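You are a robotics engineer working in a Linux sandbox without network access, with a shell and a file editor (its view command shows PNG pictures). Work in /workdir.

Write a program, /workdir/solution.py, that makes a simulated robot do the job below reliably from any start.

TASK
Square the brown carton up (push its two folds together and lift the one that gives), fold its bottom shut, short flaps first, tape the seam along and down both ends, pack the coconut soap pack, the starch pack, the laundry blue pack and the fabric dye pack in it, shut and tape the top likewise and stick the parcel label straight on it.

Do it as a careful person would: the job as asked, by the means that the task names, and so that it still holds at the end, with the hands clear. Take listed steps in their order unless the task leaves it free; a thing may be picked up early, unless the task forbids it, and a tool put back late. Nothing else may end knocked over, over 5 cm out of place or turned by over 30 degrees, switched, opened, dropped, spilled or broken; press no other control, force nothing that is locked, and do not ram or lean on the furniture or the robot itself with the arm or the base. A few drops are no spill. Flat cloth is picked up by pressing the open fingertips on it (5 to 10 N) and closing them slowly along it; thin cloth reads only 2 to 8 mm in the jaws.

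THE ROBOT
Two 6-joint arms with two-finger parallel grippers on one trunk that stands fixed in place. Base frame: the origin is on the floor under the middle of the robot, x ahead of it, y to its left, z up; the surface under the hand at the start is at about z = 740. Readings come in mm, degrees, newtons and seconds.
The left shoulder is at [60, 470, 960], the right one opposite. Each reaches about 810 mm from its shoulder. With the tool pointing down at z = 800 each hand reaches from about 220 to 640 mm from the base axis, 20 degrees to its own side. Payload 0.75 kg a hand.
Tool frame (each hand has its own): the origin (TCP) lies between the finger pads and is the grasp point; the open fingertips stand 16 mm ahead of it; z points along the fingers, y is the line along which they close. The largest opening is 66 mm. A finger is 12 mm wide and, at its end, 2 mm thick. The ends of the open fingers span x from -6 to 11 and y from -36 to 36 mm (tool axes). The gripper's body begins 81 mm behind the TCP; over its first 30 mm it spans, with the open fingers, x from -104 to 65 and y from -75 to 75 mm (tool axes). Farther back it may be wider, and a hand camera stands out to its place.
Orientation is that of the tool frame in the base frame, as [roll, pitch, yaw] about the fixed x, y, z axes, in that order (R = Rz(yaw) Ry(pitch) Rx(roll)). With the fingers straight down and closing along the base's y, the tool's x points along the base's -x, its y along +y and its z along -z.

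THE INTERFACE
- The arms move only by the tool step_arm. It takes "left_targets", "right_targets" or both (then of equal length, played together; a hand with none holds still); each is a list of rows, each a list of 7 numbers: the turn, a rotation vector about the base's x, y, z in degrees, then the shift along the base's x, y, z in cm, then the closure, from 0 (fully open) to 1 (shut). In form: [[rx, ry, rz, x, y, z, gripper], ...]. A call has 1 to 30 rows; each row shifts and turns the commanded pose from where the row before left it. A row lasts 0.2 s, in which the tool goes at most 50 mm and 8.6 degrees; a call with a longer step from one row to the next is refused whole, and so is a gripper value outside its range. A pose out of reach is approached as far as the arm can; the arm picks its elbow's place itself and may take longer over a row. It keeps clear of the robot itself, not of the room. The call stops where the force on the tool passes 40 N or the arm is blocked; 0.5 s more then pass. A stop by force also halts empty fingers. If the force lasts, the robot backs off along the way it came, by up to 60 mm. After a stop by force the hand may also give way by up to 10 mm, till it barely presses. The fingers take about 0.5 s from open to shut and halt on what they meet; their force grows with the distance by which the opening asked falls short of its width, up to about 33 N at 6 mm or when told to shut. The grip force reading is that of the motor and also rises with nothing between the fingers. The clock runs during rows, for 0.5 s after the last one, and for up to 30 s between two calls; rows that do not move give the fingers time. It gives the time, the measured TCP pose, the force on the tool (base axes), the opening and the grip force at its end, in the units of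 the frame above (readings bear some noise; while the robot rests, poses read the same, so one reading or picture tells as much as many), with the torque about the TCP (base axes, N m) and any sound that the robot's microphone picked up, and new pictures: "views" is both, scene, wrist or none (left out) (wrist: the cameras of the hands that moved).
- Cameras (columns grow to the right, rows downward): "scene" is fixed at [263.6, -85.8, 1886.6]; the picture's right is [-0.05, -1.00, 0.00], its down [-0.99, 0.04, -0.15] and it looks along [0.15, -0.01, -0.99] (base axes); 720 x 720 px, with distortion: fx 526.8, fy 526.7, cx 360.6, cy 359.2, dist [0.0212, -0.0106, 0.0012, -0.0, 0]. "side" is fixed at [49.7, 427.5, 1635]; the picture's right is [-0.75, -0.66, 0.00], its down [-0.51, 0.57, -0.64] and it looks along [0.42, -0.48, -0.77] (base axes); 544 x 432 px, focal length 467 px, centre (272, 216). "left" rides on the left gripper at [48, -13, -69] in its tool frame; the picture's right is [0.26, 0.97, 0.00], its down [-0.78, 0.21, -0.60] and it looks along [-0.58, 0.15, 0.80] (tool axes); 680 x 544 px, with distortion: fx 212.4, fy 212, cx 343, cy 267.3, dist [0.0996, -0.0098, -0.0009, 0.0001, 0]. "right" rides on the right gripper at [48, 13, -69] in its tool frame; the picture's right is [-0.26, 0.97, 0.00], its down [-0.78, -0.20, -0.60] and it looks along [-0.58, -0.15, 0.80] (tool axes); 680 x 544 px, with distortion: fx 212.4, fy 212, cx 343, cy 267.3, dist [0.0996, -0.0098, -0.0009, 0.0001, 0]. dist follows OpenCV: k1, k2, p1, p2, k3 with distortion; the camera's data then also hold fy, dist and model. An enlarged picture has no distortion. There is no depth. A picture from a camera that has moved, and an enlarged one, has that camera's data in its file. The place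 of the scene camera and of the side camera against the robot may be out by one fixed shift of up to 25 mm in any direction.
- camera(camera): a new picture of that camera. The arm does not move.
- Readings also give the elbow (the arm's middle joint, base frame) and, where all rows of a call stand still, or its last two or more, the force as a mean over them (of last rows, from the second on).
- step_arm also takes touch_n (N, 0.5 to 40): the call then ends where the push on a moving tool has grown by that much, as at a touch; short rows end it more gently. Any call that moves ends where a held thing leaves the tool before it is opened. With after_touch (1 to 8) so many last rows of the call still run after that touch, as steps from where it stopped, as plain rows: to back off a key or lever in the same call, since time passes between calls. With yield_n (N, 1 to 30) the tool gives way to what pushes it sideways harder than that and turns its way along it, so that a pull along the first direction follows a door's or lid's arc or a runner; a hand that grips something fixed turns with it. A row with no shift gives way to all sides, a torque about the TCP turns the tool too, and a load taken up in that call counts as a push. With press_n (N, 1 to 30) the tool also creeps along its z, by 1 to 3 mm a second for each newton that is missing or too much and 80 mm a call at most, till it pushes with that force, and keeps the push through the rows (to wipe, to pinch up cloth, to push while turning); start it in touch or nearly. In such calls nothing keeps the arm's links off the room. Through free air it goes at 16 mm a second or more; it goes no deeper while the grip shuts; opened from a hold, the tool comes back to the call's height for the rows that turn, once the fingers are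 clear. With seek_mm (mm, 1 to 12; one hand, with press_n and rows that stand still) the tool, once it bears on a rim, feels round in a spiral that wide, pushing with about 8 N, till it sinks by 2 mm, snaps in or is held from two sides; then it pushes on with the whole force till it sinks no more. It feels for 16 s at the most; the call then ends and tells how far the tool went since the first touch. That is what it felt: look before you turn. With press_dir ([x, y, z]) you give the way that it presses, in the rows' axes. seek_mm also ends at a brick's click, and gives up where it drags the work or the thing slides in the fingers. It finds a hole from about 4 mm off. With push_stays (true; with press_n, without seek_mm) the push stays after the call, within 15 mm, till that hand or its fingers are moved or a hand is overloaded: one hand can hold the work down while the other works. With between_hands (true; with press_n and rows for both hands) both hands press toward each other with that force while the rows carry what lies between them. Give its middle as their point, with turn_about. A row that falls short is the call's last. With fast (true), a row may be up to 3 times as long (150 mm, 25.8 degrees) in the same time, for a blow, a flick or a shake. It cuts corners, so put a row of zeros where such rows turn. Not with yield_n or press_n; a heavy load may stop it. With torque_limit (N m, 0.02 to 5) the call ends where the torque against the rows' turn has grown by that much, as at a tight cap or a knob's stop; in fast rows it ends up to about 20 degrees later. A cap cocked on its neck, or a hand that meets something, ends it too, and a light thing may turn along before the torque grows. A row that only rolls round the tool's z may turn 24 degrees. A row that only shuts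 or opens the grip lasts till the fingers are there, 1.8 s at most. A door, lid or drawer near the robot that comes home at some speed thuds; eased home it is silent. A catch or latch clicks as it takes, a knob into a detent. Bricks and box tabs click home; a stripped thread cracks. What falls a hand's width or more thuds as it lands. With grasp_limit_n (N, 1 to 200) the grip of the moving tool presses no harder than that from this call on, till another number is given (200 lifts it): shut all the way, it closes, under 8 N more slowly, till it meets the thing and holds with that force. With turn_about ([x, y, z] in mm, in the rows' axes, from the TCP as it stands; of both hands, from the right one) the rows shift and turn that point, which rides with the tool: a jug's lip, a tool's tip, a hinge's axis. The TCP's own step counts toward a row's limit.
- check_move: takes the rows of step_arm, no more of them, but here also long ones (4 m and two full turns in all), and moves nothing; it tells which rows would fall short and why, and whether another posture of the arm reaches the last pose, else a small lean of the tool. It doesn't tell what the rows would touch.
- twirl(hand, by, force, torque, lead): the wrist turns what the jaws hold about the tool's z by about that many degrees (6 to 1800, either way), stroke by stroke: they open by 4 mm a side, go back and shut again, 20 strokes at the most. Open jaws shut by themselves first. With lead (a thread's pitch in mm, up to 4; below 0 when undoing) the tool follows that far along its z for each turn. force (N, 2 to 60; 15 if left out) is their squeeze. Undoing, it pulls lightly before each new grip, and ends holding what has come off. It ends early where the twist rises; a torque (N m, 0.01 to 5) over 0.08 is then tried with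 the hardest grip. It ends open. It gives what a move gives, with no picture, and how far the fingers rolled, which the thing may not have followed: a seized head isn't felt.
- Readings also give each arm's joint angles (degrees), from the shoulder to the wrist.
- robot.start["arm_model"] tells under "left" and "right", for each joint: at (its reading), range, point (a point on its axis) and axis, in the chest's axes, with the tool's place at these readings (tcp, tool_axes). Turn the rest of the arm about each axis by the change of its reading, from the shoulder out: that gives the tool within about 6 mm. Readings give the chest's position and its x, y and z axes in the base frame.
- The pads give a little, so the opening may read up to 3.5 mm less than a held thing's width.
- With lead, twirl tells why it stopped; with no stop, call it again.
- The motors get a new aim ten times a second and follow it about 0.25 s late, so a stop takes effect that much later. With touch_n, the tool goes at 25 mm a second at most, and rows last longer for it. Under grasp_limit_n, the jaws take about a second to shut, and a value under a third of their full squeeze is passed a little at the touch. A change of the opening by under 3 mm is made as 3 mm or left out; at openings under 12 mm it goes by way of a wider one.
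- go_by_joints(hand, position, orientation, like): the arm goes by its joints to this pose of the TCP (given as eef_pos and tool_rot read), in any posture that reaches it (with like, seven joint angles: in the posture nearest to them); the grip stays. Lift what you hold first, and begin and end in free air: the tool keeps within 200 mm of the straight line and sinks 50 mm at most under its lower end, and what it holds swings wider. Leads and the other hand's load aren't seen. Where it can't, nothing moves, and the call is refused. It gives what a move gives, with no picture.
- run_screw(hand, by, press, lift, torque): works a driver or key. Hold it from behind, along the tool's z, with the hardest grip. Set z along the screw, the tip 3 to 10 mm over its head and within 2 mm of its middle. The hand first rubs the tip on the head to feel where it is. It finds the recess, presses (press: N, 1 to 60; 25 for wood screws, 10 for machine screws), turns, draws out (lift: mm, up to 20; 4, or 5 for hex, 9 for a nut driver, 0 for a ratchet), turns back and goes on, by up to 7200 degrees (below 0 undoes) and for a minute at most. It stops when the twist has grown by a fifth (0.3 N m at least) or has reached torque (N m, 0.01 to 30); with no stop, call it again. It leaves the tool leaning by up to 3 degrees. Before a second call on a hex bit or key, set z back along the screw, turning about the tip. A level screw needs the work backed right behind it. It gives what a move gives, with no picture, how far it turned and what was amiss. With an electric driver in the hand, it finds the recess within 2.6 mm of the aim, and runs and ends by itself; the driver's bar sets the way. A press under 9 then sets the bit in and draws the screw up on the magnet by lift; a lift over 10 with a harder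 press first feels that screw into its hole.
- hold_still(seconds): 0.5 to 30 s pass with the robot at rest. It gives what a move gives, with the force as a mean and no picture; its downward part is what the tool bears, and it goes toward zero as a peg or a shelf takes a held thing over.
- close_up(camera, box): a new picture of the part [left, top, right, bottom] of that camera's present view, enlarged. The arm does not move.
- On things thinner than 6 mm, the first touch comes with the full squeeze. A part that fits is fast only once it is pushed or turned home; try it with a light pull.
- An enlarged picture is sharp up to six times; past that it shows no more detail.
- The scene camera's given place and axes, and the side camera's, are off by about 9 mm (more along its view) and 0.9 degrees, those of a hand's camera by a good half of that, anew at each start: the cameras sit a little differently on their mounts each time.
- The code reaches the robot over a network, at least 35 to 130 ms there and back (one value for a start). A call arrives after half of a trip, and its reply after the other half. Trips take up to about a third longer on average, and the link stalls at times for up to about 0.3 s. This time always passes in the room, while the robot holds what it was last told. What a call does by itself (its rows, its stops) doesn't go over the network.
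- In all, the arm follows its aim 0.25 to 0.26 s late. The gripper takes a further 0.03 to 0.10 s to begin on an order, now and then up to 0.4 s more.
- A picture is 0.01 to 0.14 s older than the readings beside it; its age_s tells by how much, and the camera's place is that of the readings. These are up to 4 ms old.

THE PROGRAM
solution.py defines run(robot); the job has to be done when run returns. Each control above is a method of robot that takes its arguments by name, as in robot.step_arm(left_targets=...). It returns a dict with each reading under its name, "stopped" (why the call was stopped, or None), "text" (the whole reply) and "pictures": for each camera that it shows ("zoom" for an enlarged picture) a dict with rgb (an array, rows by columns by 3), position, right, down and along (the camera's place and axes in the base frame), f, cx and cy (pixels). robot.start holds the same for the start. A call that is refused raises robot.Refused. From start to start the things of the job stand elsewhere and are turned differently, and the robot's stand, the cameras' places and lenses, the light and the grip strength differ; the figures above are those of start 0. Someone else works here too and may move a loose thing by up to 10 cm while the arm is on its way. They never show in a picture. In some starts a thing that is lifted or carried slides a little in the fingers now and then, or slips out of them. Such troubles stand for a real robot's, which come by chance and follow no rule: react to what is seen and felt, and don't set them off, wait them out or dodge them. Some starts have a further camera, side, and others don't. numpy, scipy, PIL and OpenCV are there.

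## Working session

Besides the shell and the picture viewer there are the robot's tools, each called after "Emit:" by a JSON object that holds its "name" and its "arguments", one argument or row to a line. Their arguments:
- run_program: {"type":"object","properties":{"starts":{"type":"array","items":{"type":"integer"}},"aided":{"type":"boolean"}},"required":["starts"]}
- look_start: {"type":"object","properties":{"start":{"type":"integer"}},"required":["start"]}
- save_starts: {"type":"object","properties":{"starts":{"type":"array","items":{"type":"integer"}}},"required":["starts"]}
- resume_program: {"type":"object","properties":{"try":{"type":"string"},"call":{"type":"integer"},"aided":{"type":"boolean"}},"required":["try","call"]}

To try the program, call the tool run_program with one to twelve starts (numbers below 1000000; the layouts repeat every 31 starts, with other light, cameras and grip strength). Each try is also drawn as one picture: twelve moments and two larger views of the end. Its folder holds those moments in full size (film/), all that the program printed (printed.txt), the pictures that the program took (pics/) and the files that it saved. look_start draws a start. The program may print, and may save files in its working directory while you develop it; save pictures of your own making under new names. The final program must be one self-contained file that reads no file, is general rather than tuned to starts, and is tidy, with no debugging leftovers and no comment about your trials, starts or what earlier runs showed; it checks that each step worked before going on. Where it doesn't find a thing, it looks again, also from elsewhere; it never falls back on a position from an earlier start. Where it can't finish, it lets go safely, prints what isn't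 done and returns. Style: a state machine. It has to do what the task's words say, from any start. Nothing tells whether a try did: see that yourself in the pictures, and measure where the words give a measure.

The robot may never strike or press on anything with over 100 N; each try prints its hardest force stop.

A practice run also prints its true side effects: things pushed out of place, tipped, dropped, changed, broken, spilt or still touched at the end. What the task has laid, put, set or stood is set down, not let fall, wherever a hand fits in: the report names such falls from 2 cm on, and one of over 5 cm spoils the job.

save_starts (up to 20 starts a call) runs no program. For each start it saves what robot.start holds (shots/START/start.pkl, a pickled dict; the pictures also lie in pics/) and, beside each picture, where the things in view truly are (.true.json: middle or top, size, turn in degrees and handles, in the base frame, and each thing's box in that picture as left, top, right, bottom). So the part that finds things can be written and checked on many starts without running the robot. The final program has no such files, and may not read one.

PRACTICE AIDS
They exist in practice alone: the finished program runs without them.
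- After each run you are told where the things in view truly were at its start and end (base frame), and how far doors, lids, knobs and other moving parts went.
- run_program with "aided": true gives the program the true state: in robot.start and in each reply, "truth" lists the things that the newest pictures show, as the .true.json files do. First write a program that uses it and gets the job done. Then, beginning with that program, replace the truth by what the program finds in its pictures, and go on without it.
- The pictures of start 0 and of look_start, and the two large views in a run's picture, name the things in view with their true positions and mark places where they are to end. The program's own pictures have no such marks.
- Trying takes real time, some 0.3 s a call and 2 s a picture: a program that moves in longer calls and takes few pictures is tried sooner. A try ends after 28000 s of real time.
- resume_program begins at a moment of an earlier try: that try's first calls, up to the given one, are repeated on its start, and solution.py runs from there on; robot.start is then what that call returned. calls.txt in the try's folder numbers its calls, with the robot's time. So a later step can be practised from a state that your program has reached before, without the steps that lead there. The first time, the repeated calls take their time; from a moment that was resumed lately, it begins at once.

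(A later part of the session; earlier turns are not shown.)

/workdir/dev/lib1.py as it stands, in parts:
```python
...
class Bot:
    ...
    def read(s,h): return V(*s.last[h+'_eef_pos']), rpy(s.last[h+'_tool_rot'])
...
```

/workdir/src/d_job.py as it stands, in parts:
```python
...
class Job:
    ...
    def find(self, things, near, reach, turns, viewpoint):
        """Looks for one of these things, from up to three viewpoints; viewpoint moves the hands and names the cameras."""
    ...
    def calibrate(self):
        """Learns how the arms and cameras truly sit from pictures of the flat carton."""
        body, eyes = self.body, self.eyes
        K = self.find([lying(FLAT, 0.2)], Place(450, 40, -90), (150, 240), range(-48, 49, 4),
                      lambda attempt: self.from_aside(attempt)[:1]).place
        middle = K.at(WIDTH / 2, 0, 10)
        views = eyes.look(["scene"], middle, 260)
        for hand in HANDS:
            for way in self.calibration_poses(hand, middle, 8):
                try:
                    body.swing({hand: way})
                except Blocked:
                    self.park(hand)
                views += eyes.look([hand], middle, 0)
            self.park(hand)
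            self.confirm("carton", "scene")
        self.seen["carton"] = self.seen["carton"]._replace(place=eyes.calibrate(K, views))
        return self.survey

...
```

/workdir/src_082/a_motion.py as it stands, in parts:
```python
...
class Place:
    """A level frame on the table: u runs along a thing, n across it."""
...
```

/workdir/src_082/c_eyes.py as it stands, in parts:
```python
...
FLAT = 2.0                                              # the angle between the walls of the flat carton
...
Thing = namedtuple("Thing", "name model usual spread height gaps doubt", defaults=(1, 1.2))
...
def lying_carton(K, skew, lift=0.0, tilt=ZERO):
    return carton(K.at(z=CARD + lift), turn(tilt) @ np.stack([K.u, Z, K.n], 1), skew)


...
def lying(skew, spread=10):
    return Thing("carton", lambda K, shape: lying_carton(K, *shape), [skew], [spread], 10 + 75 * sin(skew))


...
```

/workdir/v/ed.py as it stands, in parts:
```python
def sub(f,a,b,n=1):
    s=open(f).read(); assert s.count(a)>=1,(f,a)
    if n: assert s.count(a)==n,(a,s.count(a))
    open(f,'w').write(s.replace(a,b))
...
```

```bash
cd /workdir && sed -n 560,806p src/d_job.py; cat src/e_machine.py
```

```text
                ways.append(Way(H.centre + turn(H.n * GUN_ANGLE * k) @ handle + R @ FINGERTIPS, R))
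            return {"right": [Way(ways[0].p + Z * 120, ways[0].R), *ways, Way(ways[-1].p + Z * 100 + X * 35, R)]}

        options = sorted(product(np.arange(-10, 10.5, 0.5), range(4)), key=lambda option: abs(option[0]) + 1.5 * option[1])
        return plan(self.body.choose(options, plan, 1.5))["right"]

    def fetch_gun(self):
        """Grips the handle lightly and raises it, so that the gun swings in the jaws with its nose on the table."""
        body, arm, places = self.body, self.body.arms["right"], (self.gun_home, self.gun_aside)
        body.grip("right", 0.25)
        G = self.find_gun()
        if arm.leeway(self.lifting(G)) < 0:
            self.gun_home, self.gun_aside = places
            self.slide_gun(self.gun_aside)
        body.swing({"right": self.lifting(self.seen["tape gun"].place)[0]._replace(grip=0.25)})
        _, flat, *raised, lifted = self.lifting(self.confirm("tape gun", "right"))
        self.take_handle(flat, 12)
        self.gun_axes = np.stack([vec(cos(GUN_ANGLE), 0, sin(GUN_ANGLE)), -Y, vec(sin(GUN_ANGLE), 0, -cos(GUN_ANGLE))], 1)
        arm.weight, arm.weight_at = GUN_WEIGHT * 0.75, ZERO
        body.move({"right": raised}, 10)
        body.grip("right", 1.0, grasp_limit_n=200)
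        arm.weight, arm.weight_at = GUN_WEIGHT, self.gun_axes @ (GUN_BALANCE - GUN_GRIP)
        body.move({"right": lifted}, 14)
        self.check_gun()
        return self.hold_flaps

    def carries_gun(self):
        return self.body.holds("right") and self.body.arms["right"].weight > 0

    def measure_gun(self):
        """Measures how the gun sits in the fingers and makes its roller the working point; False if it isn't seen."""
        arm = self.body.arms["right"]
        hold = self.body.holds("right") and self.eyes.gun_in_hand(self.gun_axes)
        if hold:
            handle, self.gun_axes = hold
            arm.point = handle + self.gun_axes @ GUN_ROLLER
            arm.load = [cylinder(handle + self.gun_axes @ vec(x, y, 0), self.gun_axes, r + 14, 34) for x, y, r in GUN_DISCS]
        return bool(hold)

    def check_gun(self):
        if not self.measure_gun():
            raise Trouble("the tape gun does not sit in the fingers")

    def roller(self, u, z, tilt, push=ZERO, twist=0):
        """The roller's middle over the seam, z above the shut flaps, the handle tilted toward the far end.

        The gun gives in the jaws before its roller bears on a wall, so the hand may twist on about its grip.
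        It also leans a little across the seam, so that the load swings it against the hand's body and not away.
        """
        K = self.carton
        upright = np.stack([-Z, K.u, -K.n], 1) @ pitch(2 + tilt / 21)
        gun, hand = (turn(-K.n * angle) @ upright for angle in (tilt, tilt + twist))
        p = K.at(u, 0, SEAM_HEIGHT[self.face] + z) + (hand - gun) @ (GUN_ROLLER - GUN_GRIP)
        return Way(p, hand @ self.gun_axes.T, None, push)

    def on_wall(self, end, z, tilt, out=0):
        """The roller pressed on the near (1) or the far (-1) end wall."""
        return self.roller(end * (ROLLING + out), z + self.droop, tilt, -end * self.carton.u * 4.5, -end * self.twist)

    def roll_wall(self, end, start, stop):
        """Rolls along an end wall, and again with more pressure unless the tape is heard to unroll."""
        body, tilt = self.body, WALL_TILT[end]
        for attempt, twist in enumerate(WALL_TWIST[end] + vec(0, 3, 5)):
            self.twist = self.droop = 0
            if attempt:
                body.move({"right": self.roller(end * (ROLLING + 14), start, tilt)}, 4)
            self.measure_gun()
            landing = [self.roller(end * (ROLLING + 14), start, tilt), self.on_wall(end, start, tilt)]
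            self.twist = twist
            body.move({"right": [*landing, self.on_wall(end, start, tilt)]}, 4)
            self.droop = np.clip(-4 - body.miss("right")[2], 0, 8)
            body.sounds = []
            body.move({"right": self.on_wall(end, stop, tilt)}, 3)
            if "rip" in body.sounds and body.miss("right")[2] < 12:
                return True
        return False

    def hold_flaps(self):
        """Presses both long flaps down with the open left hand."""
        body = self.body
        K = self.carton
        top = SEAM_HEIGHT[self.face]
        R = leaning(K.n, (-K.u, 45))
        body.swing({"left": Way(K.at(-40, 0, top + 100), R, 0.15)})
        self.confirm("carton", "scene", "left")
        body.move({"left": [Way(K.at(5, 0, top + 65)), Way(K.at(5, 0, top + 47))]}, 12)
        body.settle("left")
        body.move({"left": [Way(K.at(5, 0, top + 27), push=-Z * 8), Way(K.at(5, 0, top + 4), R, 0.5, -Z * 20)]}, 5)
        return self.start_tape

    def start_tape(self):
        """Rolls the tape up the near end."""
        body, roller, depth, tilt = self.body, self.roller, TAPE_DOWN[self.face][0], WALL_TILT[1]
        body.swing({"right": roller(ROLLING + 35, 25, 6)})
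        self.check_gun()
        body.move({"right": [roller(ROLLING + 22, -15, 0), roller(ROLLING + 14, -depth, tilt)]}, 15)
        body.settle("right", within=2)
        if not self.roll_wall(1, -depth, -10):
            raise Trouble("the tape did not take hold")
        return self.round_edge

    def round_edge(self):
        """Rolls up over the near edge and along the first part of the seam."""
        body, roller = self.body, self.roller
        body.move({"right": [self.on_wall(1, 10, WALL_TILT[1]), roller(110, 24, 0), roller(92, 22, 0)]}, 4)
        body.sounds = []
        body.move({"right": [roller(92, 12, 0, -Z * 14), roller(58, 12, 10, -Z * 14)]}, 4)
        if set(body.sounds) & {"rip", "snap"} != {"rip"}:
            raise Trouble("the tape did not come round the edge")
        return self.shift_hold

    def shift_hold(self):
        """Moves the left hand off the seam, while the roller keeps the flaps down."""
        body, K, top = self.body, self.carton, SEAM_HEIGHT[self.face]
        self.nudge({"left": Z * 18}, 6)
        body.move({"left": [Way(K.at(-20, 10, top + 35), grip=1.0),
                            Way(K.at(-50, 58, top + 25), leaning(K.n, (K.n, 42), (-K.u, 20)))]}, 12)
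        self.track_carton()
        body.move({"left": [Way(self.carton.at(-50, 58, top + 3)), Way(push=-Z * 22)]}, 6)
        return self.tape_seam

    def tape_seam(self):
        """Rolls the rest of the seam, up to the far edge."""
        body = self.body
        body.sounds = []
        body.move({"right": self.roller(-94, 12, 10, -Z * 14)}, 8)
        behind = np.clip(body.miss("right") @ self.carton.u, 0, 10)
        self.track_carton()
        body.move({"right": self.roller(-102 - behind, 12, 10, -Z * 14)}, 4)
        return self.tape_far_end

    def tape_far_end(self):
        """Carries the tape over the far edge and rolls it down the wall."""
        body, roller, tilt = self.body, self.roller, WALL_TILT[-1]
        body.move({"right": [roller(-ROLLING - 10, 17, 20), roller(-ROLLING - 20, 0, 50), roller(-ROLLING - 14, -23, tilt)]}, 6, 5)
        self.strip_whole = set(body.sounds) & {"rip", "snap"} == {"rip"}
        self.roll_wall(-1, -23, -TAPE_DOWN[self.face][1])
        return self.cut_tape

    def cut_tape(self):
        """Tips the blade into the tape."""
        body, depth = self.body, TAPE_DOWN[self.face][1]
        for rise, tilt in ((3, 52), (3, 45), (3, 40), (3, 35), (4, 30), (7, 25), (12, 20)):
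            if "snap" not in body.sounds:
                blade = max(0, 25 * cos(tilt) - 10 * sin(tilt) - ROLLER_RADIUS)
                body.move({"right": self.on_wall(-1, rise - depth, tilt, blade)}, 3, 3)
        return self.clear_seam

    def clear_seam(self):
        body, K, roller = self.body, self.carton, self.roller
        body.move({"right": [roller(-ROLLING - 33, -35, 38), roller(-ROLLING - 45, 0, 25), roller(-ROLLING - 20, 50, 5)]}, 14)
        self.nudge({"left": Z * 30})
        self.nudge({"left": Z * 60 + K.n * 30 - K.u * 40}, 25)
        self.park("left")
        body.move({"right": roller(ROLLING + 30, 35, 8)})
        if not self.strip_whole or "snap" not in body.sounds:
            raise Trouble("the tape was not laid and cut in one piece")
        self.done.add(f"tape the {self.face}")
        return self.lay_gun_down

    def lift_gun_clear(self):
        """Takes the gun off the carton from wherever its roller is, and the left hand after it."""
        body, K, top = self.body, self.carton, SEAM_HEIGHT[self.face]
        p, R = body.aim("right")
        if Block(K, 400, 240, top + 40).distance(p[None]) < 0:
            (u, _, z), nose = K.local(p) - Z * top, R @ self.gun_axes[:, 0]
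            u += 25 * np.sign(u) * (z < 5)
            body.move({"right": [self.roller(u, z + 10, min(38, atan2(nose @ K.u, -nose[2]))), self.roller(u, 60, 5)]}, 12)
            self.withdraw("left")
            self.park("left")
            body.move({"right": self.roller(ROLLING + 30, 60, 8)})
        else:
            self.withdraw("right", "left")
            self.park("left")

    def near_home(self, within):
        """The gun's place on the way from where it belongs to where it was slid aside."""
        way = self.gun_aside.centre - self.gun_home.centre
        return self.gun_home.shifted(way * min(1, within / (np.linalg.norm(way) + 1)))

    def gun_rest(self):
        """The gun stays aside while the carton stands bottom up; then it goes as near home as the carton allows."""
        if self.face == "bottom":
            return self.gun_aside
        return min(map(self.near_home, (0, 7, 14, 21, 28)), key=lambda G: crowding(self.carton, "top", G))

    def lay_gun_down(self):
        """Lowers the gun nose first; where it has sunk in the jaws, the hand stops that much higher."""
        body, arm = self.body, self.body.arms["right"]
        sunk = np.clip(GUN_SEAT - arm.point @ self.gun_axes[:, 2], 0, 14) if self.measure_gun() else 2
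        arm.point = FINGERTIPS
        above, flat, *raised, lifted = self.lifting(self.gun_rest())
        body.swing({"right": lifted})
        body.move({"right": raised[-1]}, 10)
        arm.unload()
        body.move({"right": [*raised[-2::-1], Way(flat.p + Z * (sunk - 2), flat.R)]}, 10)
        body.grip("right", 0.25, grasp_limit_n=200)
        body.move({"right": above}, 15)
        return self.tidy_gun

    def tidy_gun(self):
        def near(G, goal, distance):
            return G.moved(GUN_BALANCE[0]).near(goal.moved(GUN_BALANCE[0]), distance, 18)

        rest = self.gun_rest()
        if not near(self.find_gun(), rest, 28 if rest.near(self.gun_home, 10, 5) else 14):
            self.slide_gun(rest)
        if near(self.seen["tape gun"].place, self.gun_home, 45):
            self.done.add("put the tape gun back")
        return self.check_seam

    def check_seam(self):
        """Makes sure that the flaps lie shut, that the gap between them shows nowhere and that both ends are taped."""
        top = SEAM_HEIGHT[self.face]
        seen = self.find_carton(standing(self.face, 90, 90, 12), standing(self.face, 88, 53, 12))
        if f"tape the {self.face}" not in self.done:
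            return self.fetch_gun
        if seen.shape[1::2].min() < 66 or self.eyes.bare_seam(seen.place, top) or min(self.tape_on_ends([top - 34], *HANDS)) < 0.08:
            self.done.remove(f"tape the {self.face}")
            raise Trouble("the tape does not cover the seam and both ends")
        return self.turn_over if self.face == "bottom" else self.fetch_label

    # ---- turning it over and packing it

    def clasp(self, P, z, lean, roll, gap=0.0, push=18):
        """The hands on the long walls of a carton at P: the open left one leant and then rolled, the right one as a pivot.

        The left fingertips grip while they stand about square to the wall; leant farther, they let the carton swing.
        """
        out = WIDTH / 2 + CARD + gap
        R = turn(-P.n * roll) @ axes(-P.n * cos(lean) + Z * sin(lean), -P.u)
        return {"left": Way(P.at(0, out + 8.5 * sin(abs(lean)), z), R, 0.45, -P.n * push),
                "right": Way(P.at(0, -out - 2, z), leaning(P.n, (-P.n, 52), (P.u, 35)) @ yaw(-20), 1.0, P.n * push)}

    def carry(self, poses, *pace):
        self.body.move({hand: [self.clasp(*pose)[hand] for pose in poses] for hand in HANDS}, *pace)

    def take_carton(self):
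        body, K, (z, lean, roll) = self.body, self.carton, CLASP[self.face]
        body.arms["left"].point, body.arms["right"].point = FINGER_ENDS, FINGER_CORNER
        body.swing(self.clasp(K, 215, lean, roll, 30, 0))
        self.confirm("carton", "scene", *HANDS)
        self.carry([(K, z, lean, roll, 14, 0)], 15)
        body.settle(*HANDS)
        self.carry([(K, z, lean, roll, 0, 0), (K, z, lean, roll)], 4)
        if (body.miss("right") - body.miss("left")) @ K.n > 25:
            raise Trouble("the carton is not between the hands")


def work(job, state):
    """Runs the states; after a trouble it recovers and goes on, up to three times for each state of a step."""
    troubles, failed = Counter(), None
    while state:
        try:
            state, failed = job.recover(failed) if failed else state(), None
        except Trouble as trouble:
            print(f"{state.__name__}: {trouble}.")
            key, failed = (state.__name__, job.face, job.next_pack()), state
            troubles[key] += 1
            if troubles[key] > 3:
                return job.give_up(failed)


def run(robot):
    job = Job(robot)
    work(job, job.get_ready)
    undone = [step for step in STEPS if step not in job.done]
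    print(f"Not done: {'; '.join(undone)}." if undone else "The parcel is packed, taped and labelled.")
```

```bash
cd /workdir && cat src/c_eyes.py
```

```text
# ------------------------------------------------------------------ the things

LENGTH, WIDTH, CARD, FLAP = 220.0, 150.0, 3.5, 76.5     # the carton between its creases, its card, a flap
LONG_WALL, SHORT_WALL = 101.0, 93.0                     # the walls' heights
END_WALL = LENGTH / 2 + CARD                            # its outer face, from the carton's middle
FLAT = 2.0                                              # the angle between the walls of the flat carton
MIDDLE = {"bottom": 127.0, "top": 52.3}                 # of the walls above the table, with that face up
GUN_ROLL, GUN_ROLLER, GUN_HEIGHT = vec(129.5, 27.3, 0), vec(235, -33, 0), 29.3
PACKS = {"coconut soap pack": ((95, 52, 36), GREEN), "starch pack": ((90, 50, 34), YELLOW),
         "laundry blue pack": ((70, 46, 30), BLUE), "fabric dye pack": ((80, 48, 28), RED)}
TRAY, TRAY_FLOOR = (265, 190, 10), 4.5
LABEL, LABEL_BITE = (114.0, 76.0), 12.0                 # and how far in from its end it is pinched
FEEDER, FEEDER_AHEAD = (120, 118, 75), 27.0             # and how far its middle is beyond the label's

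Thing = namedtuple("Thing", "name model usual spread height gaps doubt", defaults=(1, 1.2))
Thing.__doc__ = """What to look for: model(place, shape) gives its parts, and shape lies within about spread of usual.

Its colour shows at about height, with gaps up to that wide; a sighting may leave its place in that much doubt."""


class Sighting(namedtuple("Sighting", "thing place shape doubt support")):
    """Where a thing was seen, how uncertain that is, and the share of its outline in view that agrees."""

    def sure(self):
        return self.support > 0.55 and self.doubt < self.thing.doubt


def carton(origin, frame, skew, upper=(0, 0, 0, 0), lower=0):
    """The carton's walls and flaps; origin is the middle of a long wall's inner face, the frame's z the tube's axis."""
    u, n, w = frame.T
    across = (u * cos(skew) + n * sin(skew)) * WIDTH
    hinges = [origin - u * LENGTH / 2, origin + u * LENGTH / 2, origin + u * LENGTH / 2 + across, origin - u * LENGTH / 2 + across]
    parts = []
    for a, b, height, angle in zip(hinges, hinges[1:] + hinges[:1], (LONG_WALL, SHORT_WALL) * 2, upper):
        along = unit(b - a)
        inward = n * (along @ u) - u * (along @ n)
        parts.append(cuboid(a - w * height / 2, b - a, w * height, -inward * CARD))
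        for end, fold in ((w, angle), (-w, lower)):
            reach, normal = end * cos(fold) + inward * sin(fold), end * sin(fold) - inward * cos(fold)
            root = a + along * 2.5 + end * height / 2 - (inward + normal) * CARD / 2
            parts.append(cuboid(root, b - a - along * 5, reach * FLAP, normal * CARD))
    return [(BROWN, part) for part in parts]


def lying_carton(K, skew, lift=0.0, tilt=ZERO):
    return carton(K.at(z=CARD + lift), turn(tilt) @ np.stack([K.u, Z, K.n], 1), skew)


def standing_carton(K, face, skew, flaps):
    """The flaps' angles go round from the long one on the -n side."""
    origin = K.at(-cos(skew) * WIDTH / 2, -sin(skew) * WIDTH / 2, MIDDLE[face])
    return carton(origin, yaw(K.heading), skew, flaps, 90 if face == "top" else 0)


def tape_gun(origin, frame):
    """Its handle, roll and hub; origin is in the handle, the frame's x runs to the nose and its z along the roll's axis."""
    handle = cuboid(origin + frame @ vec(-58, -9.7, -14.5), *(frame * [127, 19.4, 29]).T)
    middle = origin + frame @ GUN_ROLL
    return [(BLUE, handle), (BROWN, cylinder(middle, frame, 53.4, 24.6)),
            (BLUE, cylinder(middle + frame[:, 2] * 24.4, frame, 36.8, 0.1))]


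def upright_box(P, size, foot, colour):
    return [(colour, cuboid(P.at(-size[0] / 2, -size[1] / 2, foot), P.u * size[0], P.n * size[1], Z * size[2]))]


def lying(skew, spread=10):
    return Thing("carton", lambda K, shape: lying_carton(K, *shape), [skew], [spread], 10 + 75 * sin(skew))


def standing(face, short, long, spread=6):
    """The carton with that face up and its upper flaps folded in by about these angles."""
    loose = face == "bottom" and short < 45
    return Thing("carton", lambda K, shape: standing_carton(K, face, shape[0], shape[1:]),
                 [90, long, short, long, short], [6 if loose else 1.5, *[spread] * 4], MIDDLE[face] + 20)


def lying_pack(name):
    size, colour = PACKS[name]
    return Thing(name, lambda P, shape: upright_box(P, np.subtract(size, [2.5, 1.5, 0]), TRAY_FLOOR, colour), [], [], size[2], 45)


def held_label(height, slope):
    """The label hanging from fingertips at that height; its shape is its slope and its bank."""
    def model(P, shape):
        along, across, normal = (yaw(P.heading) @ pitch(shape[0]) @ turn(X * shape[1])).T
        corner = P.at(z=height) - along * LABEL_BITE - across * LABEL[1] / 2
        return [(WHITE, cuboid(corner, along * LABEL[0], across * LABEL[1], normal * 0.2))]

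    return Thing("label", model, [slope, 0], [6, 8], height - 40, doubt=2.5)


def flat_label(height):
    return Thing("label", lambda P, shape: upright_box(P, (*LABEL, 0.2), height, WHITE), [], [], height)


LYING_GUN = Thing("tape gun", lambda G, shape: tape_gun(G.at(z=GUN_HEIGHT), yaw(G.heading)), [], [], 45)


def arm_parts(arm, q, opening):
    """Convex bodies that cover an arm: its fingers, then its hand, links and load."""
    elbow, wrist, R, _ = links(arm.hand, q + arm.offset)
    elbow, wrist = elbow + arm.shift, wrist + arm.shift
    tcp = wrist + R[:, 2] * HAND
    rims = [(-10, 15, 6, 20), (-20, 24, 30, -30), (-30, 34, 46, -81)]
    fingers = [tcp + np.array([(x, side * (opening / 2 + y), z) for back, front, thick, z in rims
                               for x in (back, front) for y in (-3, thick)]) @ R.T for side in (1, -1)]
    ball = np.concatenate([np.eye(3), -np.eye(3), (CORNERS - 0.5) * 1.2]) * 58
    return fingers, [tcp + HULL @ R.T * 1.12, np.concatenate([wrist + ball, elbow + ball]),
                     np.concatenate([elbow + ball, SHOULDER[arm.hand] + ball]),
                     np.concatenate([wrist + ball, tcp - R[:, 2] * 130 + ball]), *[tcp + part @ R.T for part in arm.load]]


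def axes_of(picture):
    return Rotation.from_matrix(np.stack([picture["right"], picture["down"], picture["along"]], 1)).as_matrix()


class Eyes:
    """The cameras, their calibration against the arms, and the finding of things."""

    def __init__(self, body):
        self.body = body
        pictures = body.reading["pictures"]
        self.scene = pictures["scene"]
        self.scene_error = np.zeros(6)
        self.lenses, self.greys = {}, {}
        for hand in HANDS:
            R = Rotation.from_euler("xyz", body.reading[hand + "_tool_rot"], degrees=True).as_matrix()
            self.lenses[hand] = R.T @ (pictures[hand]["position"] - body.reading[hand + "_eef_pos"]), R.T @ axes_of(pictures[hand])
        self.greys = {camera: self.view(camera, pictures[camera]).table_grey() for camera in ("scene", *HANDS)}
        self.overview = self.view("scene", self.scene)

    def camera_place(self, camera, q):
        if camera == "scene":
            return self.scene["position"] + self.scene_error[3:], turn(self.scene_error[:3]) @ axes_of(self.scene)
        arm, (position, axes_) = self.body.arms[camera], self.lenses[camera]
        p, R = forward(camera, q + arm.offset)
        return p + arm.shift + R @ (position + arm.mount[3:]), R @ turn(arm.mount[:3]) @ axes_

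    def view(self, camera, picture):
        body = self.body
        q = None if camera == "scene" else body.joints(camera)
        view = View(camera, picture, *self.camera_place(camera, q))
        view.joints = q
        loaded = camera in HANDS and body.arms[camera].weight      # then the load is in front of the other arm
        for hand in [camera] if loaded else HANDS:
            fingers, rest = arm_parts(body.arms[hand], body.joints(hand), body.opening(hand))
            for part in fingers + (rest[1:3] if hand == camera else rest):
                view.hide(part)
        view.grey = self.greys.get(camera, view.grey)
        return view

    def look(self, cameras, target, extent):
        """New views; that of the scene camera is enlarged to show extent mm round the target."""
        views = []
        for camera in cameras:
            if camera == "scene":
                size = np.array(self.overview.rgb.shape[1::-1])
                half = min(self.scene["f"] * extent / np.linalg.norm(target - self.overview.position), size.min() / 2)
                middle = np.clip(self.overview.project(target), half, size - half)
                reply = self.body.call("close_up", camera=camera, box=[int(v) for v in (*middle - half, *middle + half)])
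                views.append(self.view(camera, reply["pictures"]["zoom"]))
            else:
                views.append(self.view(camera, self.body.call("camera", camera=camera)["pictures"][camera]))
        return views

    def refine(self, views, thing, place, shape, reaches=(24, 14, 8, 5, 4)):
        found = fit(views, lambda x: thing.model(Place(*x[:3]), x[3:]), [*place.centre[:2], place.heading, *shape],
                    [30, 30, 12, *thing.spread], reaches, 6 if thing.name == "carton" else 3)
        return Sighting(thing, Place(*found.values[:3]), found.values[3:], found.doubt[:3].max(), found.support)

    def locate(self, views, things, near, reach, turns):
        """The best sighting of one of these things within reach of near and turned from it by about one of turns."""
        sightings = []
        for thing in things:
            places = search(views, lambda P: thing.model(P, thing.usual), near, reach, turns, thing.height, gaps=thing.gaps)
            while places:
                sightings.append(self.refine(views, thing, places[0], thing.usual))
                if sightings[-1].support > 0.85 and sightings[-1].sure():
                    return sightings[-1]
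                places = [P for P in places if abs(wrap(P.heading - places[0].heading, 180)) > 30]
        return max(sightings, key=lambda sighting: np.nan_to_num(sighting.support))

    def gun_in_hand(self, before):
        """The gun's handle and axes in the right tool's frame, where its axes were before; None if it isn't there."""
        p, R = self.body.pose("right")
        tcp, views = p - R @ self.body.arms["right"].point, self.look(["right"], p, 0)

        def held(along, up, swung, prised=0, rolled=0, aside=0):
            """It slides and swings between the pads; the other ways to move are the jaws' give, which doesn't last."""
            frame = pitch(swung) @ before @ yaw(prised) @ turn(X * rolled)
            return frame @ (vec(along, aside, up) - GUN_GRIP), frame

        def model(values):
            handle, frame = held(*values)
            return tape_gun(tcp + R @ handle, R @ frame)

        found = fit(views, model, np.zeros(6), [8, 8, 6, 3, 1.5, 1], (24, 16, 10, 6, 4, 3), 3)
        return held(*found.values[:3]) if found.support > 0.5 else None

    def bare_seam(self, K, height):
        """Whether the gap between the shut flaps shows anywhere as a dark line."""
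        view = self.look(["scene"], K.at(z=height), 150)[0]
        pixels = view.project(K.placed(np.moveaxis(np.mgrid[-102:102, -24:25, height:height + 1], 0, -1)[:, :, 0]))
        light = sample(view.rgb, pixels).sum(2).reshape(17, 12, -1).mean(1)
        dip = 1 - light / np.maximum(cv2.morphologyEx(light, cv2.MORPH_CLOSE, np.ones((1, 11))), 1)
        clear = sample(view.free, pixels).reshape(17, -1).min(1) > 0.99
        return (dip[clear, 8:-8] > 0.1).any()

    def tape_contrast(self, view, K, end, height):
        """How much the middle of an end wall differs in colour, at that height, from the bare card on either side."""
        across, up = np.meshgrid(np.arange(-56, 57, 2.0), height + np.arange(-4, 5, 2.0))
        pixels = view.project(K.placed(np.stack([np.full_like(up, end * END_WALL), across, up], -1)))
        colours = np.log(sample(view.rgb, pixels) + 8)
        left, strip, right = (np.median(colours[np.abs(across - middle) <= 12], 0) for middle in (-44, 0, 44))
        return np.linalg.norm(strip - (left + right) / 2)

    def sight_flat(self, view, K, close=False):
        """The flat carton's edges in one picture, close to K or wherever the camera's error puts them; None if unclear."""
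        if not close:
            K = search([view], lambda K: lying_carton(K, FLAT), K, 70, range(-9, 10, 3), 10, 4)[0]
        found = fit([view], lambda x: lying_carton(Place(*x[:3]), FLAT, x[3], vec(*x[4:], 0)),
                    [*K.centre[:2], K.heading, 0, 0, 0], [30, 30, 6, 15, 4, 4], (30, 20, 12, 8, 5, 3)[2 * close:])
        return found.edges[0] if found.support > (0.6 if close else 0.7) else None

    def calibrate(self, K, views):
        """Learns how the arms and cameras sit from the clearest views of the flat carton, then from all that agree."""
        edges = [e for e in (self.sight_flat(view, K) for view in views) if e]
        for least in (2, 5):
            cameras = [e.view.camera for e in edges]
            if "scene" not in cameras or min(map(cameras.count, HANDS)) < least:
                raise Trouble("the cameras did not see enough of the carton")
            left_over, K = self.adjust(K, views, edges)
            edges = [e for e in (self.sight_flat(view, K, True) for view in views) if e]
        if left_over > 1.2:
            raise Trouble("the cameras do not agree on the carton")
        self.overview = self.view("scene", self.scene)
        return K

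    def adjust(self, K, views, edges):
        """Fits the arms' offsets and the cameras' places to the flat carton's edges; gives the misfit left, in mm."""
        arms = [self.body.arms[hand] for hand in HANDS]
        spread = vec(*[*[1.5] * 3, *[3] * 3, 10, 10, 3, *[0.5] * 3, *[3] * 3, 0.5] * 2, *[0.7] * 3, *[15] * 3, 0.5, 40, 40, 5)

        def errors(scaled):
            x = scaled * spread
            for arm, own in zip(arms, (x[:16], x[16:32])):
                arm.offset, arm.shift, arm.mount = own[:6], own[6:9], own[9:15]
            self.scene_error = x[32:38]
            blur = {"left": x[15], "right": x[31], "scene": x[38]}
            for view in views:
                view.position, view.axes = self.camera_place(view.camera, view.joints)
            halo = np.concatenate([blur[e.view.camera] * e.scale for e in edges])
            return misfit(edges, lying_carton(K.moved(*x[39:]), FLAT)) + halo

        def residuals(scaled, width):
            off = errors(scaled)
            return np.concatenate([off / np.sqrt(1 + np.abs(off) / width) / 3, scaled])

        scaled = np.zeros(len(spread))
        for width in (100, 1):
            scaled = least_squares(residuals, scaled, args=(width,), max_nfev=12, ftol=1e-3).x
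        return np.median(np.abs(errors(scaled))), K.moved(*(scaled * spread)[39:])
```

```bash
cd /workdir && python3 - <<'E'
exec(open('v/ed.py').read())
sub(C,'''LYING_GUN = Thing(''','''FIRST_SIGHT = Thing("carton", lambda K, shape: lying_carton(K, FLAT, *shape), [0], [20], 12)    # its seeming height is left open
LYING_GUN = Thing(''')
sub(D,'''K = self.find([lying(FLAT, 0.2)], Place(450, 40, -90), (150, 240), range(-48, 49, 4),''','''K = self.find([FIRST_SIGHT], Place(450, 40, -90), (150, 240), range(-48, 49, 4),''')
E
cat src/a_motion.py
```

```text
"""Squares up a flat carton, tapes its bottom, packs it, tapes its top and labels it.

Lengths are in mm, angles in degrees, forces in newtons, all in the base frame unless said otherwise.
"""
from collections import Counter, namedtuple
from itertools import product

import cv2
import numpy as np
from scipy.optimize import least_squares
from scipy.spatial.transform import Rotation

TABLE = 740.0
X, Y, Z = np.eye(3)
ZERO = np.zeros(3)


class Trouble(Exception):
    """A step did not go as it should."""


class Blocked(Trouble):
    """A motion was stopped by force or fell short."""


# ------------------------------------------------------------------ geometry

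def vec(*values):
    return np.array(values, float)


def unit(v):
    return np.asarray(v, float) / np.linalg.norm(v)


def sin(a):
    return np.sin(np.radians(a))


def cos(a):
    return np.cos(np.radians(a))


def tan(a):
    return np.tan(np.radians(a))


def atan2(y, x):
    return np.degrees(np.arctan2(y, x))


def wrap(a, period=360):
    return (a + period / 2) % period - period / 2


def turn(rotvec):
    return Rotation.from_rotvec(rotvec, degrees=True).as_matrix()


def turn_between(a, b):
    """The rotation vector that takes the axes a to the axes b."""
    return Rotation.from_matrix(b @ a.T).as_rotvec(degrees=True)


def yaw(a):
    c, s = cos(a), sin(a)
    return np.array([[c, -s, 0], [s, c, 0], [0, 0, 1]])


def pitch(a):
    c, s = cos(a), sin(a)
    return np.array([[c, 0, s], [0, 1, 0], [-s, 0, c]])


def axes(z, y):
    """Tool axes with the fingers along z, closing as nearly along y as they can."""
    z = unit(z)
    y = unit(y - z * (y @ z))
    return np.stack([np.cross(y, z), y, z], 1)


def leaning(y, *leans):
    """Tool axes that point down and close along y, with the wrist leant by each (direction, angle)."""
    return axes(-Z - sum(d * tan(a) for d, a in leans), y)


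class Place:
    """A level frame on the table: u runs along a thing, n across it."""

    def __init__(self, x, y, heading):
        self.centre = vec(x, y, TABLE)
        self.heading = heading
        self.u, self.n = yaw(heading).T[:2]

    def at(self, u=0.0, n=0.0, z=0.0):
        return self.centre + self.u * u + self.n * n + Z * z

    def local(self, p):
        return (p - self.centre) @ yaw(self.heading)

    def placed(self, points):
        return self.centre + points @ yaw(self.heading).T

    def moved(self, u=0.0, n=0.0, turned=0.0):
        return Place(*self.at(u, n)[:2], self.heading + turned)

    def shifted(self, by):
        return Place(*(self.centre + by)[:2], self.heading)

    def near(self, other, distance, angle):
        return np.linalg.norm(self.centre - other.centre) < distance and abs(wrap(self.heading - other.heading)) < angle


class Block(namedtuple("Block", "place length width height")):
    """A box that stands on the table."""

    def distance(self, points, radii=0):
        """From the nearest of the balls round these points; below zero where one reaches inside."""
        beyond = np.abs(self.place.local(points)) - vec(self.length / 2, self.width / 2, self.height)
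        return (np.linalg.norm(np.maximum(beyond, 0), axis=1) + np.minimum(beyond.max(1), 0) - radii).min()


# ------------------------------------------------------------------ the arms

HANDS = ("left", "right")
SIDE = {"left": -1, "right": 1}
SHOULDER = {"left": vec(60, 470, 960), "right": vec(60, -470, 960)}
UPPER_ARM, FOREARM, HAND, ELBOW_KINK = 305.94, 300.0, 199.7, 11.31
LOWEST, HIGHEST = vec(-172, -102, 4, -172, -103, -172), vec(172, 68, 176, 172, 124, 172)
STICTION = vec(0.2, 1.1, 0.5, 0.22, 0.23, 0.28)     # how far each joint stays behind its command
GIVE = vec(0.37, 0.27, 0.14, 0.59, 0.14, 2.1)       # how far each joint yields to one N m
STRETCH = (0, 18, 40, 60), (-18, 0, 6, 42)          # leeway by elbow angle: a straight arm reads its friction as force
FINGERTIPS = vec(0, 0, 16)
FULL_OPENING = 66.0
CRUISE = 285.0                                      # the height above the table that is clear of all the work
HULL = np.array([(x, y, z) for x in (-25, 25) for y in (-75, -35, 0, 35, 75) for z in (-81, -111)]
                + [(x, y, z) for x, z in ((65, -69), (65, -94), (-101, -96), (-90, -150)) for y in (-25, 25)]
                + [(x, y, z) for x in (-35, 35) for y in (-35, 35) for z in (-140, -200)]
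                + [(x, y, -35) for x in (-18, 22) for y in (-52, 52)], float)      # points on the hand's body
PEDESTAL = Block(Place(0, 0, 0), 340, 1300, 94)

Way = namedtuple("Way", "p R grip push", defaults=(None,) * 4)
Way.__doc__ = "A waypoint: the working point, tool axes, closure and force to exert; None keeps the last."


def links(hand, q):
    """The elbow, the wrist, the tool's axes and the six joint axes at the joint angles q."""
    s = SIDE[hand]
    trunk = yaw(s * q[0])
    forearm = trunk @ pitch(q[1] + q[2])
    rolled = forearm @ yaw(s * q[3])
    R = rolled @ pitch(q[4]) @ yaw(s * q[5])
    elbow = SHOULDER[hand] + (trunk @ pitch(q[1] + ELBOW_KINK))[:, 2] * UPPER_ARM
    wrist = elbow + forearm[:, 2] * FOREARM
    return elbow, wrist, R, (s * Z, trunk[:, 1], trunk[:, 1], s * forearm[:, 2], rolled[:, 1], s * R[:, 2])


def forward(hand, q):
    _, wrist, R, _ = links(hand, q)
    return wrist + R[:, 2] * HAND, R


def inverse(hand, p, R):
    """The joint angles (elbow up, wrist bent forward) of a TCP pose, or None where it is too far."""
    s = SIDE[hand]
    w = p - R[:, 2] * HAND - SHOULDER[hand]
    d = np.linalg.norm(w)
    if d > UPPER_ARM + FOREARM - 2:
        return None
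    base = atan2(w[1], w[0])
    raised = np.degrees(np.arccos((UPPER_ARM ** 2 + d * d - FOREARM ** 2) / (2 * UPPER_ARM * d)))
    bent = np.degrees(np.arccos((d * d - UPPER_ARM ** 2 - FOREARM ** 2) / (2 * UPPER_ARM * FOREARM)))
    shoulder = atan2(np.hypot(w[0], w[1]), w[2]) - raised - ELBOW_KINK
    elbow = bent + ELBOW_KINK
    M = (yaw(base) @ pitch(shoulder + elbow)).T @ R
    return vec(s * base, shoulder, elbow, s * atan2(M[1, 2], M[0, 2]),
               np.degrees(np.arccos(np.clip(M[2, 2], -1, 1))), s * atan2(M[2, 1], -M[2, 0]))


def sag(hand, q):
    """How far the joints sink under the arm's own weight."""
    _, _, R, axis = links(hand, q)
    moment, out = np.cross(R[:, 2], -Z), sin(q[1] + q[2])
    return vec(0, 1.2 * sin(q[1] + ELBOW_KINK) + 0.55 * out, 0.4 * out,
               0.55 * moment @ axis[3], 0.15 * moment @ axis[4], 0)


def strain(hand, q, force, point):
    """How far the joints' commands must lead for a point of the tool to exert a force."""
    elbow, wrist, R, axis = links(hand, q)
    p = wrist + R @ (point + Z * HAND)
    pivots = (SHOULDER[hand], SHOULDER[hand], elbow, wrist, wrist, wrist)
    return GIVE * vec(*[np.cross(p - o, force) @ a for o, a in zip(pivots, axis)]) / 1000


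class Arm:
    """One arm's calibration, its load and what it was last told."""

    def __init__(self, hand):
        self.hand = hand
        self.offset, self.shift = np.zeros(6), ZERO     # true pose = forward(reading + offset) + shift
        self.mount = np.zeros(6)                        # the hand camera's turn and shift on its mount
        self.point = FINGERTIPS                         # the working point, in the tool's frame
        self.weight, self.weight_at, self.load = 0.0, ZERO, []  # the load's parts are convex, in the tool's frame
        self.grip, self.push = 0.0, ZERO
        self.command = self.aim = None
        self.adrift = False                             # whether the commanded pose is only roughly known
        self.lag, self.trim = np.zeros(6), np.zeros(6)

    def pose(self, q):
        p, R = forward(self.hand, q + self.offset)
        return p + self.shift + R @ self.point, R

    def solve(self, p, R):
        """The joint readings that put the working point at p, or None where the arm can't."""
        q = inverse(self.hand, p - self.shift - R @ self.point, R)
        if q is None or np.any(q - self.offset < LOWEST) or np.any(q - self.offset > HIGHEST):
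            return None
        return q - self.offset

    def leeway(self, ways, obstacles=()):
        """How far the arm stays from its limits and from obstacles; below zero where it can't follow the waypoints."""
        path = [inverse(self.hand, way.p - self.shift - way.R @ self.point, way.R) for way in ways]
        if any(q is None for q in path):
            return -100.0
        path = np.array(path) - self.offset
        if len(path) > 1 and np.abs(np.diff(path, axis=0))[:, 3:].max() > 130:
            return -100.0
        hull = np.concatenate([way.p + (HULL - self.point) @ way.R.T for way in ways])
        room = min(block.distance(hull) for block in (PEDESTAL, *obstacles))
        elbow = min(np.interp(path[:, 2].min(), *STRETCH), 160 - path[:, 2].max())
        return min((path - LOWEST).min(), (HIGHEST - path).min(), elbow, path[:, 4].min() - 8, room / 3)

    def arch(self, q, steps):
        """The way to q with the joints turning evenly, and the shoulder drawn back so that the hand leaves and arrives steeply."""
        points = np.array([self.pose(k)[0] for k in np.linspace(self.aim, q, 21)])
        gone = np.append(0, np.cumsum(np.linalg.norm(np.diff(points[:, :2], axis=0), axis=1)))
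        wanted = np.minimum(TABLE + CRUISE, np.minimum(points[0, 2] + gone / 2, points[-1, 2] + (gone[-1] - gone) / 2))
        rise = np.degrees((wanted - points[:, 2]) / np.linalg.norm((points - SHOULDER[self.hand])[:, :2], axis=1))
        back = np.clip(max(rise[1:-1] / sin(np.arange(9, 180, 9))), 0, 9)
        return np.linspace(self.aim, q, steps + 1) - np.outer(sin(np.linspace(0, 180, steps + 1)), vec(0, back, 0, 0, 0, 0))

    def lead(self, q, lag, push):
        """The TCP pose to command so that the soft joints come to rest at q."""
        load = strain(self.hand, q, push, self.point) + strain(self.hand, q, Z * self.weight, self.weight_at)
        return forward(self.hand, q - sag(self.hand, q) + STICTION * lag + self.trim + load)

    def unload(self):
        self.point, self.weight, self.load = FINGERTIPS, 0.0, []

    def restart(self, command, q, adrift):
        self.command, self.aim, self.push, self.adrift = command, q, ZERO, adrift
        self.lag, self.trim = np.clip(sag(self.hand, q) / STICTION, -1, 1), np.zeros(6)


class Body:
    """Moves the two arms in true coordinates, allowing for their sag, friction and give."""

    def __init__(self, robot):
        self.robot = robot
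        self.reading = robot.start
        self.arms = {hand: Arm(hand) for hand in HANDS}
        self.sounds = []

    def call(self, control, **arguments):
        try:
            reply = getattr(self.robot, control)(**arguments)
        except self.robot.Refused as refusal:
            raise Trouble(f"{control} was refused: {refusal}") from refusal
        if "left_eef_pos" in reply:
            self.reading = reply
        if reply.get("heard"):
            self.sounds += str(reply["heard"]).split(", ")
        return reply

    def joints(self, hand):
        return np.array(self.reading[hand + "_joint angles"], float)[[0, 1, 3, 4, 5, 6]]

    def pose(self, hand):
        return self.arms[hand].pose(self.joints(hand))

    def aim(self, hand):
        return self.arms[hand].pose(self.arms[hand].aim)

    def miss(self, hand):
        """Where the working point is, less where it should be."""
        return self.pose(hand)[0] - self.aim(hand)[0]

    def opening(self, hand):
        return self.reading[hand + "_grip_width"]

    def holds(self, hand):
        """Whether a hand is shut on something as thick as a pack or a handle."""
        return self.arms[hand].grip == 1 and self.opening(hand) > 15

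    def ease(self, ways, obstacles=()):
        return min(self.arms[hand].leeway(ways[hand], obstacles) for hand in ways)

    def choose(self, options, plan, enough=6, obstacles=()):
        """The first option whose waypoints the hands follow with ease, or else the easiest."""
        return max(options, key=lambda option: min(enough, self.ease(plan(option), obstacles)))

    def wait(self, seconds):
        self.call("hold_still", seconds=seconds)

    def take_over(self, hand, p, R):
        """Brings an arm to a pose by the robot's own planner, which fixes its commanded pose."""
        angles = Rotation.from_matrix(R).as_euler("xyz", degrees=True)
        self.call("go_by_joints", hand=hand, position=p.tolist(), orientation=angles.tolist(),
                  like=[float(a) for a in self.reading[hand + "_joint angles"]])
        self.arms[hand].restart((p, R), self.joints(hand), False)

    def steady(self, *hands):
        """Fixes the commanded poses again that a stop has left uncertain."""
        for hand in hands:
            arm = self.arms[hand]
            if arm.adrift:
                self.take_over(hand, *forward(hand, arm.aim - sag(hand, arm.aim)))

    def grip(self, hand, closure, **options):
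        """Shuts or opens the fingers with the arm at rest; gives the opening reached."""
        self.arms[hand].grip = closure
        self.call("step_arm", **{hand + "_targets": [[0, 0, 0, 0, 0, 0, closure]] * 2}, **options)
        return self.opening(hand)

    def move(self, ways, step=25, twist=6):
        """Straight moves through waypoints, the hands in time with each other; step is mm a row."""
        legs = {}
        for hand, way in ways.items():
            arm = self.arms[hand]
            legs[hand] = [Way(*self.aim(hand), arm.grip, arm.push)]
            for given in ([way] if isinstance(way, Way) else way):
                legs[hand].append(Way(*[old if new is None else new for old, new in zip(legs[hand][-1], given)]))
        paths = {hand: [] for hand in legs}
        for i in range(1, max(map(len, legs.values()))):
            pairs = {hand: (leg[min(i - 1, len(leg) - 1)], leg[min(i, len(leg) - 1)]) for hand, leg in legs.items()}
            rows = max(max(np.linalg.norm(b.p - a.p) / step, np.linalg.norm(turn_between(a.R, b.R)) / twist,
                           np.linalg.norm(b.push - a.push) / 4) for a, b in pairs.values())
            rows = max(1, int(np.ceil(rows - 1e-6)))
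            for hand, (a, b) in pairs.items():
                for k in np.arange(1, rows + 1) / rows:
                    q = self.arms[hand].solve(a.p + (b.p - a.p) * k, turn(turn_between(a.R, b.R) * k) @ a.R)
                    last = paths[hand][-1][0] if paths[hand] else self.arms[hand].aim
                    if q is None or np.abs(q - last).max() > 60:
                        raise Trouble(f"the {hand} arm can't go straight to {b.p.round()}")
                    paths[hand].append((q, b.grip, a.push + (b.push - a.push) * k))
        self.play(paths)

    def swing(self, ways, step=42, twist=7.5):
        """Moves by the joints through free air."""
        self.steady(*ways)
        ends = {hand: self.arms[hand].solve(way.p, way.R) for hand, way in ways.items()}
        for hand, q in ends.items():
            if q is None:
                raise Trouble(f"the {hand} arm can't reach {ways[hand].p.round()}")
        if all(np.abs(q - self.arms[hand].aim).max() < 0.1 and ways[hand].grip is None for hand, q in ends.items()):
            return
        rows = 1
        for hand, q in ends.items():
            poses = [forward(hand, k) for k in self.arms[hand].arch(q, 20)]
            for (p, R), (p2, R2) in zip(poses, poses[1:]):
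                rows = max(rows, 20 * np.linalg.norm(p2 - p) / step, 20 * np.linalg.norm(turn_between(R, R2)) / twist)
        paths = {}
        for hand, q in ends.items():
            arm = self.arms[hand]
            grip = arm.grip if ways[hand].grip is None else ways[hand].grip
            paths[hand] = [(k, grip, ZERO) for k in arm.arch(q, int(np.ceil(rows)))[1:]]
        self.play(paths)
        for hand in ways:
            self.arms[hand].adrift = np.linalg.norm(self.miss(hand)) > 18
        self.steady(*ways)

    def settle(self, *hands, within=1.5, tries=3):
        """Trims the commands of free hands until they stand where they should."""
        for _ in range(tries):
            astray = [hand for hand in hands if np.linalg.norm(self.miss(hand)) > within]
            if not astray:
                return
            for hand in astray:
                arm = self.arms[hand]
                error = arm.aim - self.joints(hand)
                wrong, onward = np.abs(error) > 0.1, np.sign(error) == np.sign(arm.lag)
                arm.trim = np.clip(arm.trim + error * wrong * np.where(onward, 0.9, 0.5), -0.7, 0.7)
                lag = np.sign(error) * np.where(onward, np.maximum(np.abs(arm.lag), 0.8), 0.5)
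                arm.lag = np.where(wrong, lag, arm.lag)
            self.play({hand: [(self.arms[hand].aim, self.arms[hand].grip, self.arms[hand].push)] for hand in astray})

    def play(self, paths):
        """Sends paths of (joint angles, closure, force) to the robot as rows."""
        states = {}
        for hand, path in paths.items():
            arm = self.arms[hand]
            states[hand] = [(arm.command, arm.aim, arm.lag, arm.grip, arm.push)]
            for q, grip, push in path:
                _, last, lag, _, _ = states[hand][-1]
                lag = np.clip(lag + (q - last) / 0.15, -1, 1)
                states[hand].append((arm.lead(q, lag, push), q, lag, grip, push))
        rows, after = {hand: [] for hand in paths}, {hand: [] for hand in paths}
        for i in range(1, len(next(iter(states.values())))):
            steps = {hand: (s[i][0][0] - s[i - 1][0][0], turn_between(s[i - 1][0][1], s[i][0][1]))
                     for hand, s in states.items()}
            parts = 1 + int(max(max(np.linalg.norm(d) / 49, np.linalg.norm(r) / 8.5) for d, r in steps.values()))
            for hand, (shift, rotvec) in steps.items():
                (p, R), q = states[hand][i - 1][:2]
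                _, q2, lag, grip, push = states[hand][i]
                for k in np.arange(1, parts + 1) / parts:
                    rows[hand].append([float(v) for v in (*rotvec / parts, *shift / parts / 10, grip)])
                    after[hand].append(((p + shift * k, turn(rotvec * k) @ R), q + (q2 - q) * k, lag, grip, push))
        for i in range(0, len(next(iter(rows.values()))), 30):
            reply = self.call("step_arm", **{hand + "_targets": rows[hand][i:i + 30] for hand in rows})
            short = any("out of reach" in key for key in reply)
            for hand in rows:
                arm = self.arms[hand]
                arm.command, arm.aim, arm.lag, arm.grip, arm.push = after[hand][i:i + 30][-1]
            if reply["stopped"] or short:
                self.regain({hand: after[hand][i:i + 30] for hand in rows}, "now the measured" in str(reply["stopped"]))
                raise Blocked(reply["stopped"] or "a pose was out of reach")

    def regain(self, planned, reset):
        """Works out the commanded poses after a call that ended early; a reset makes both the measured ones."""
        for hand in HANDS if reset else planned:
            q = self.joints(hand)
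            if reset:
                R = Rotation.from_euler("xyz", self.reading[hand + "_tool_rot"], degrees=True).as_matrix()
                command = vec(*self.reading[hand + "_eef_pos"]), R
            else:
                command = min(planned[hand], key=lambda state: np.abs(state[1] - q).sum())[0]
            self.arms[hand].restart(command, q, True)
```

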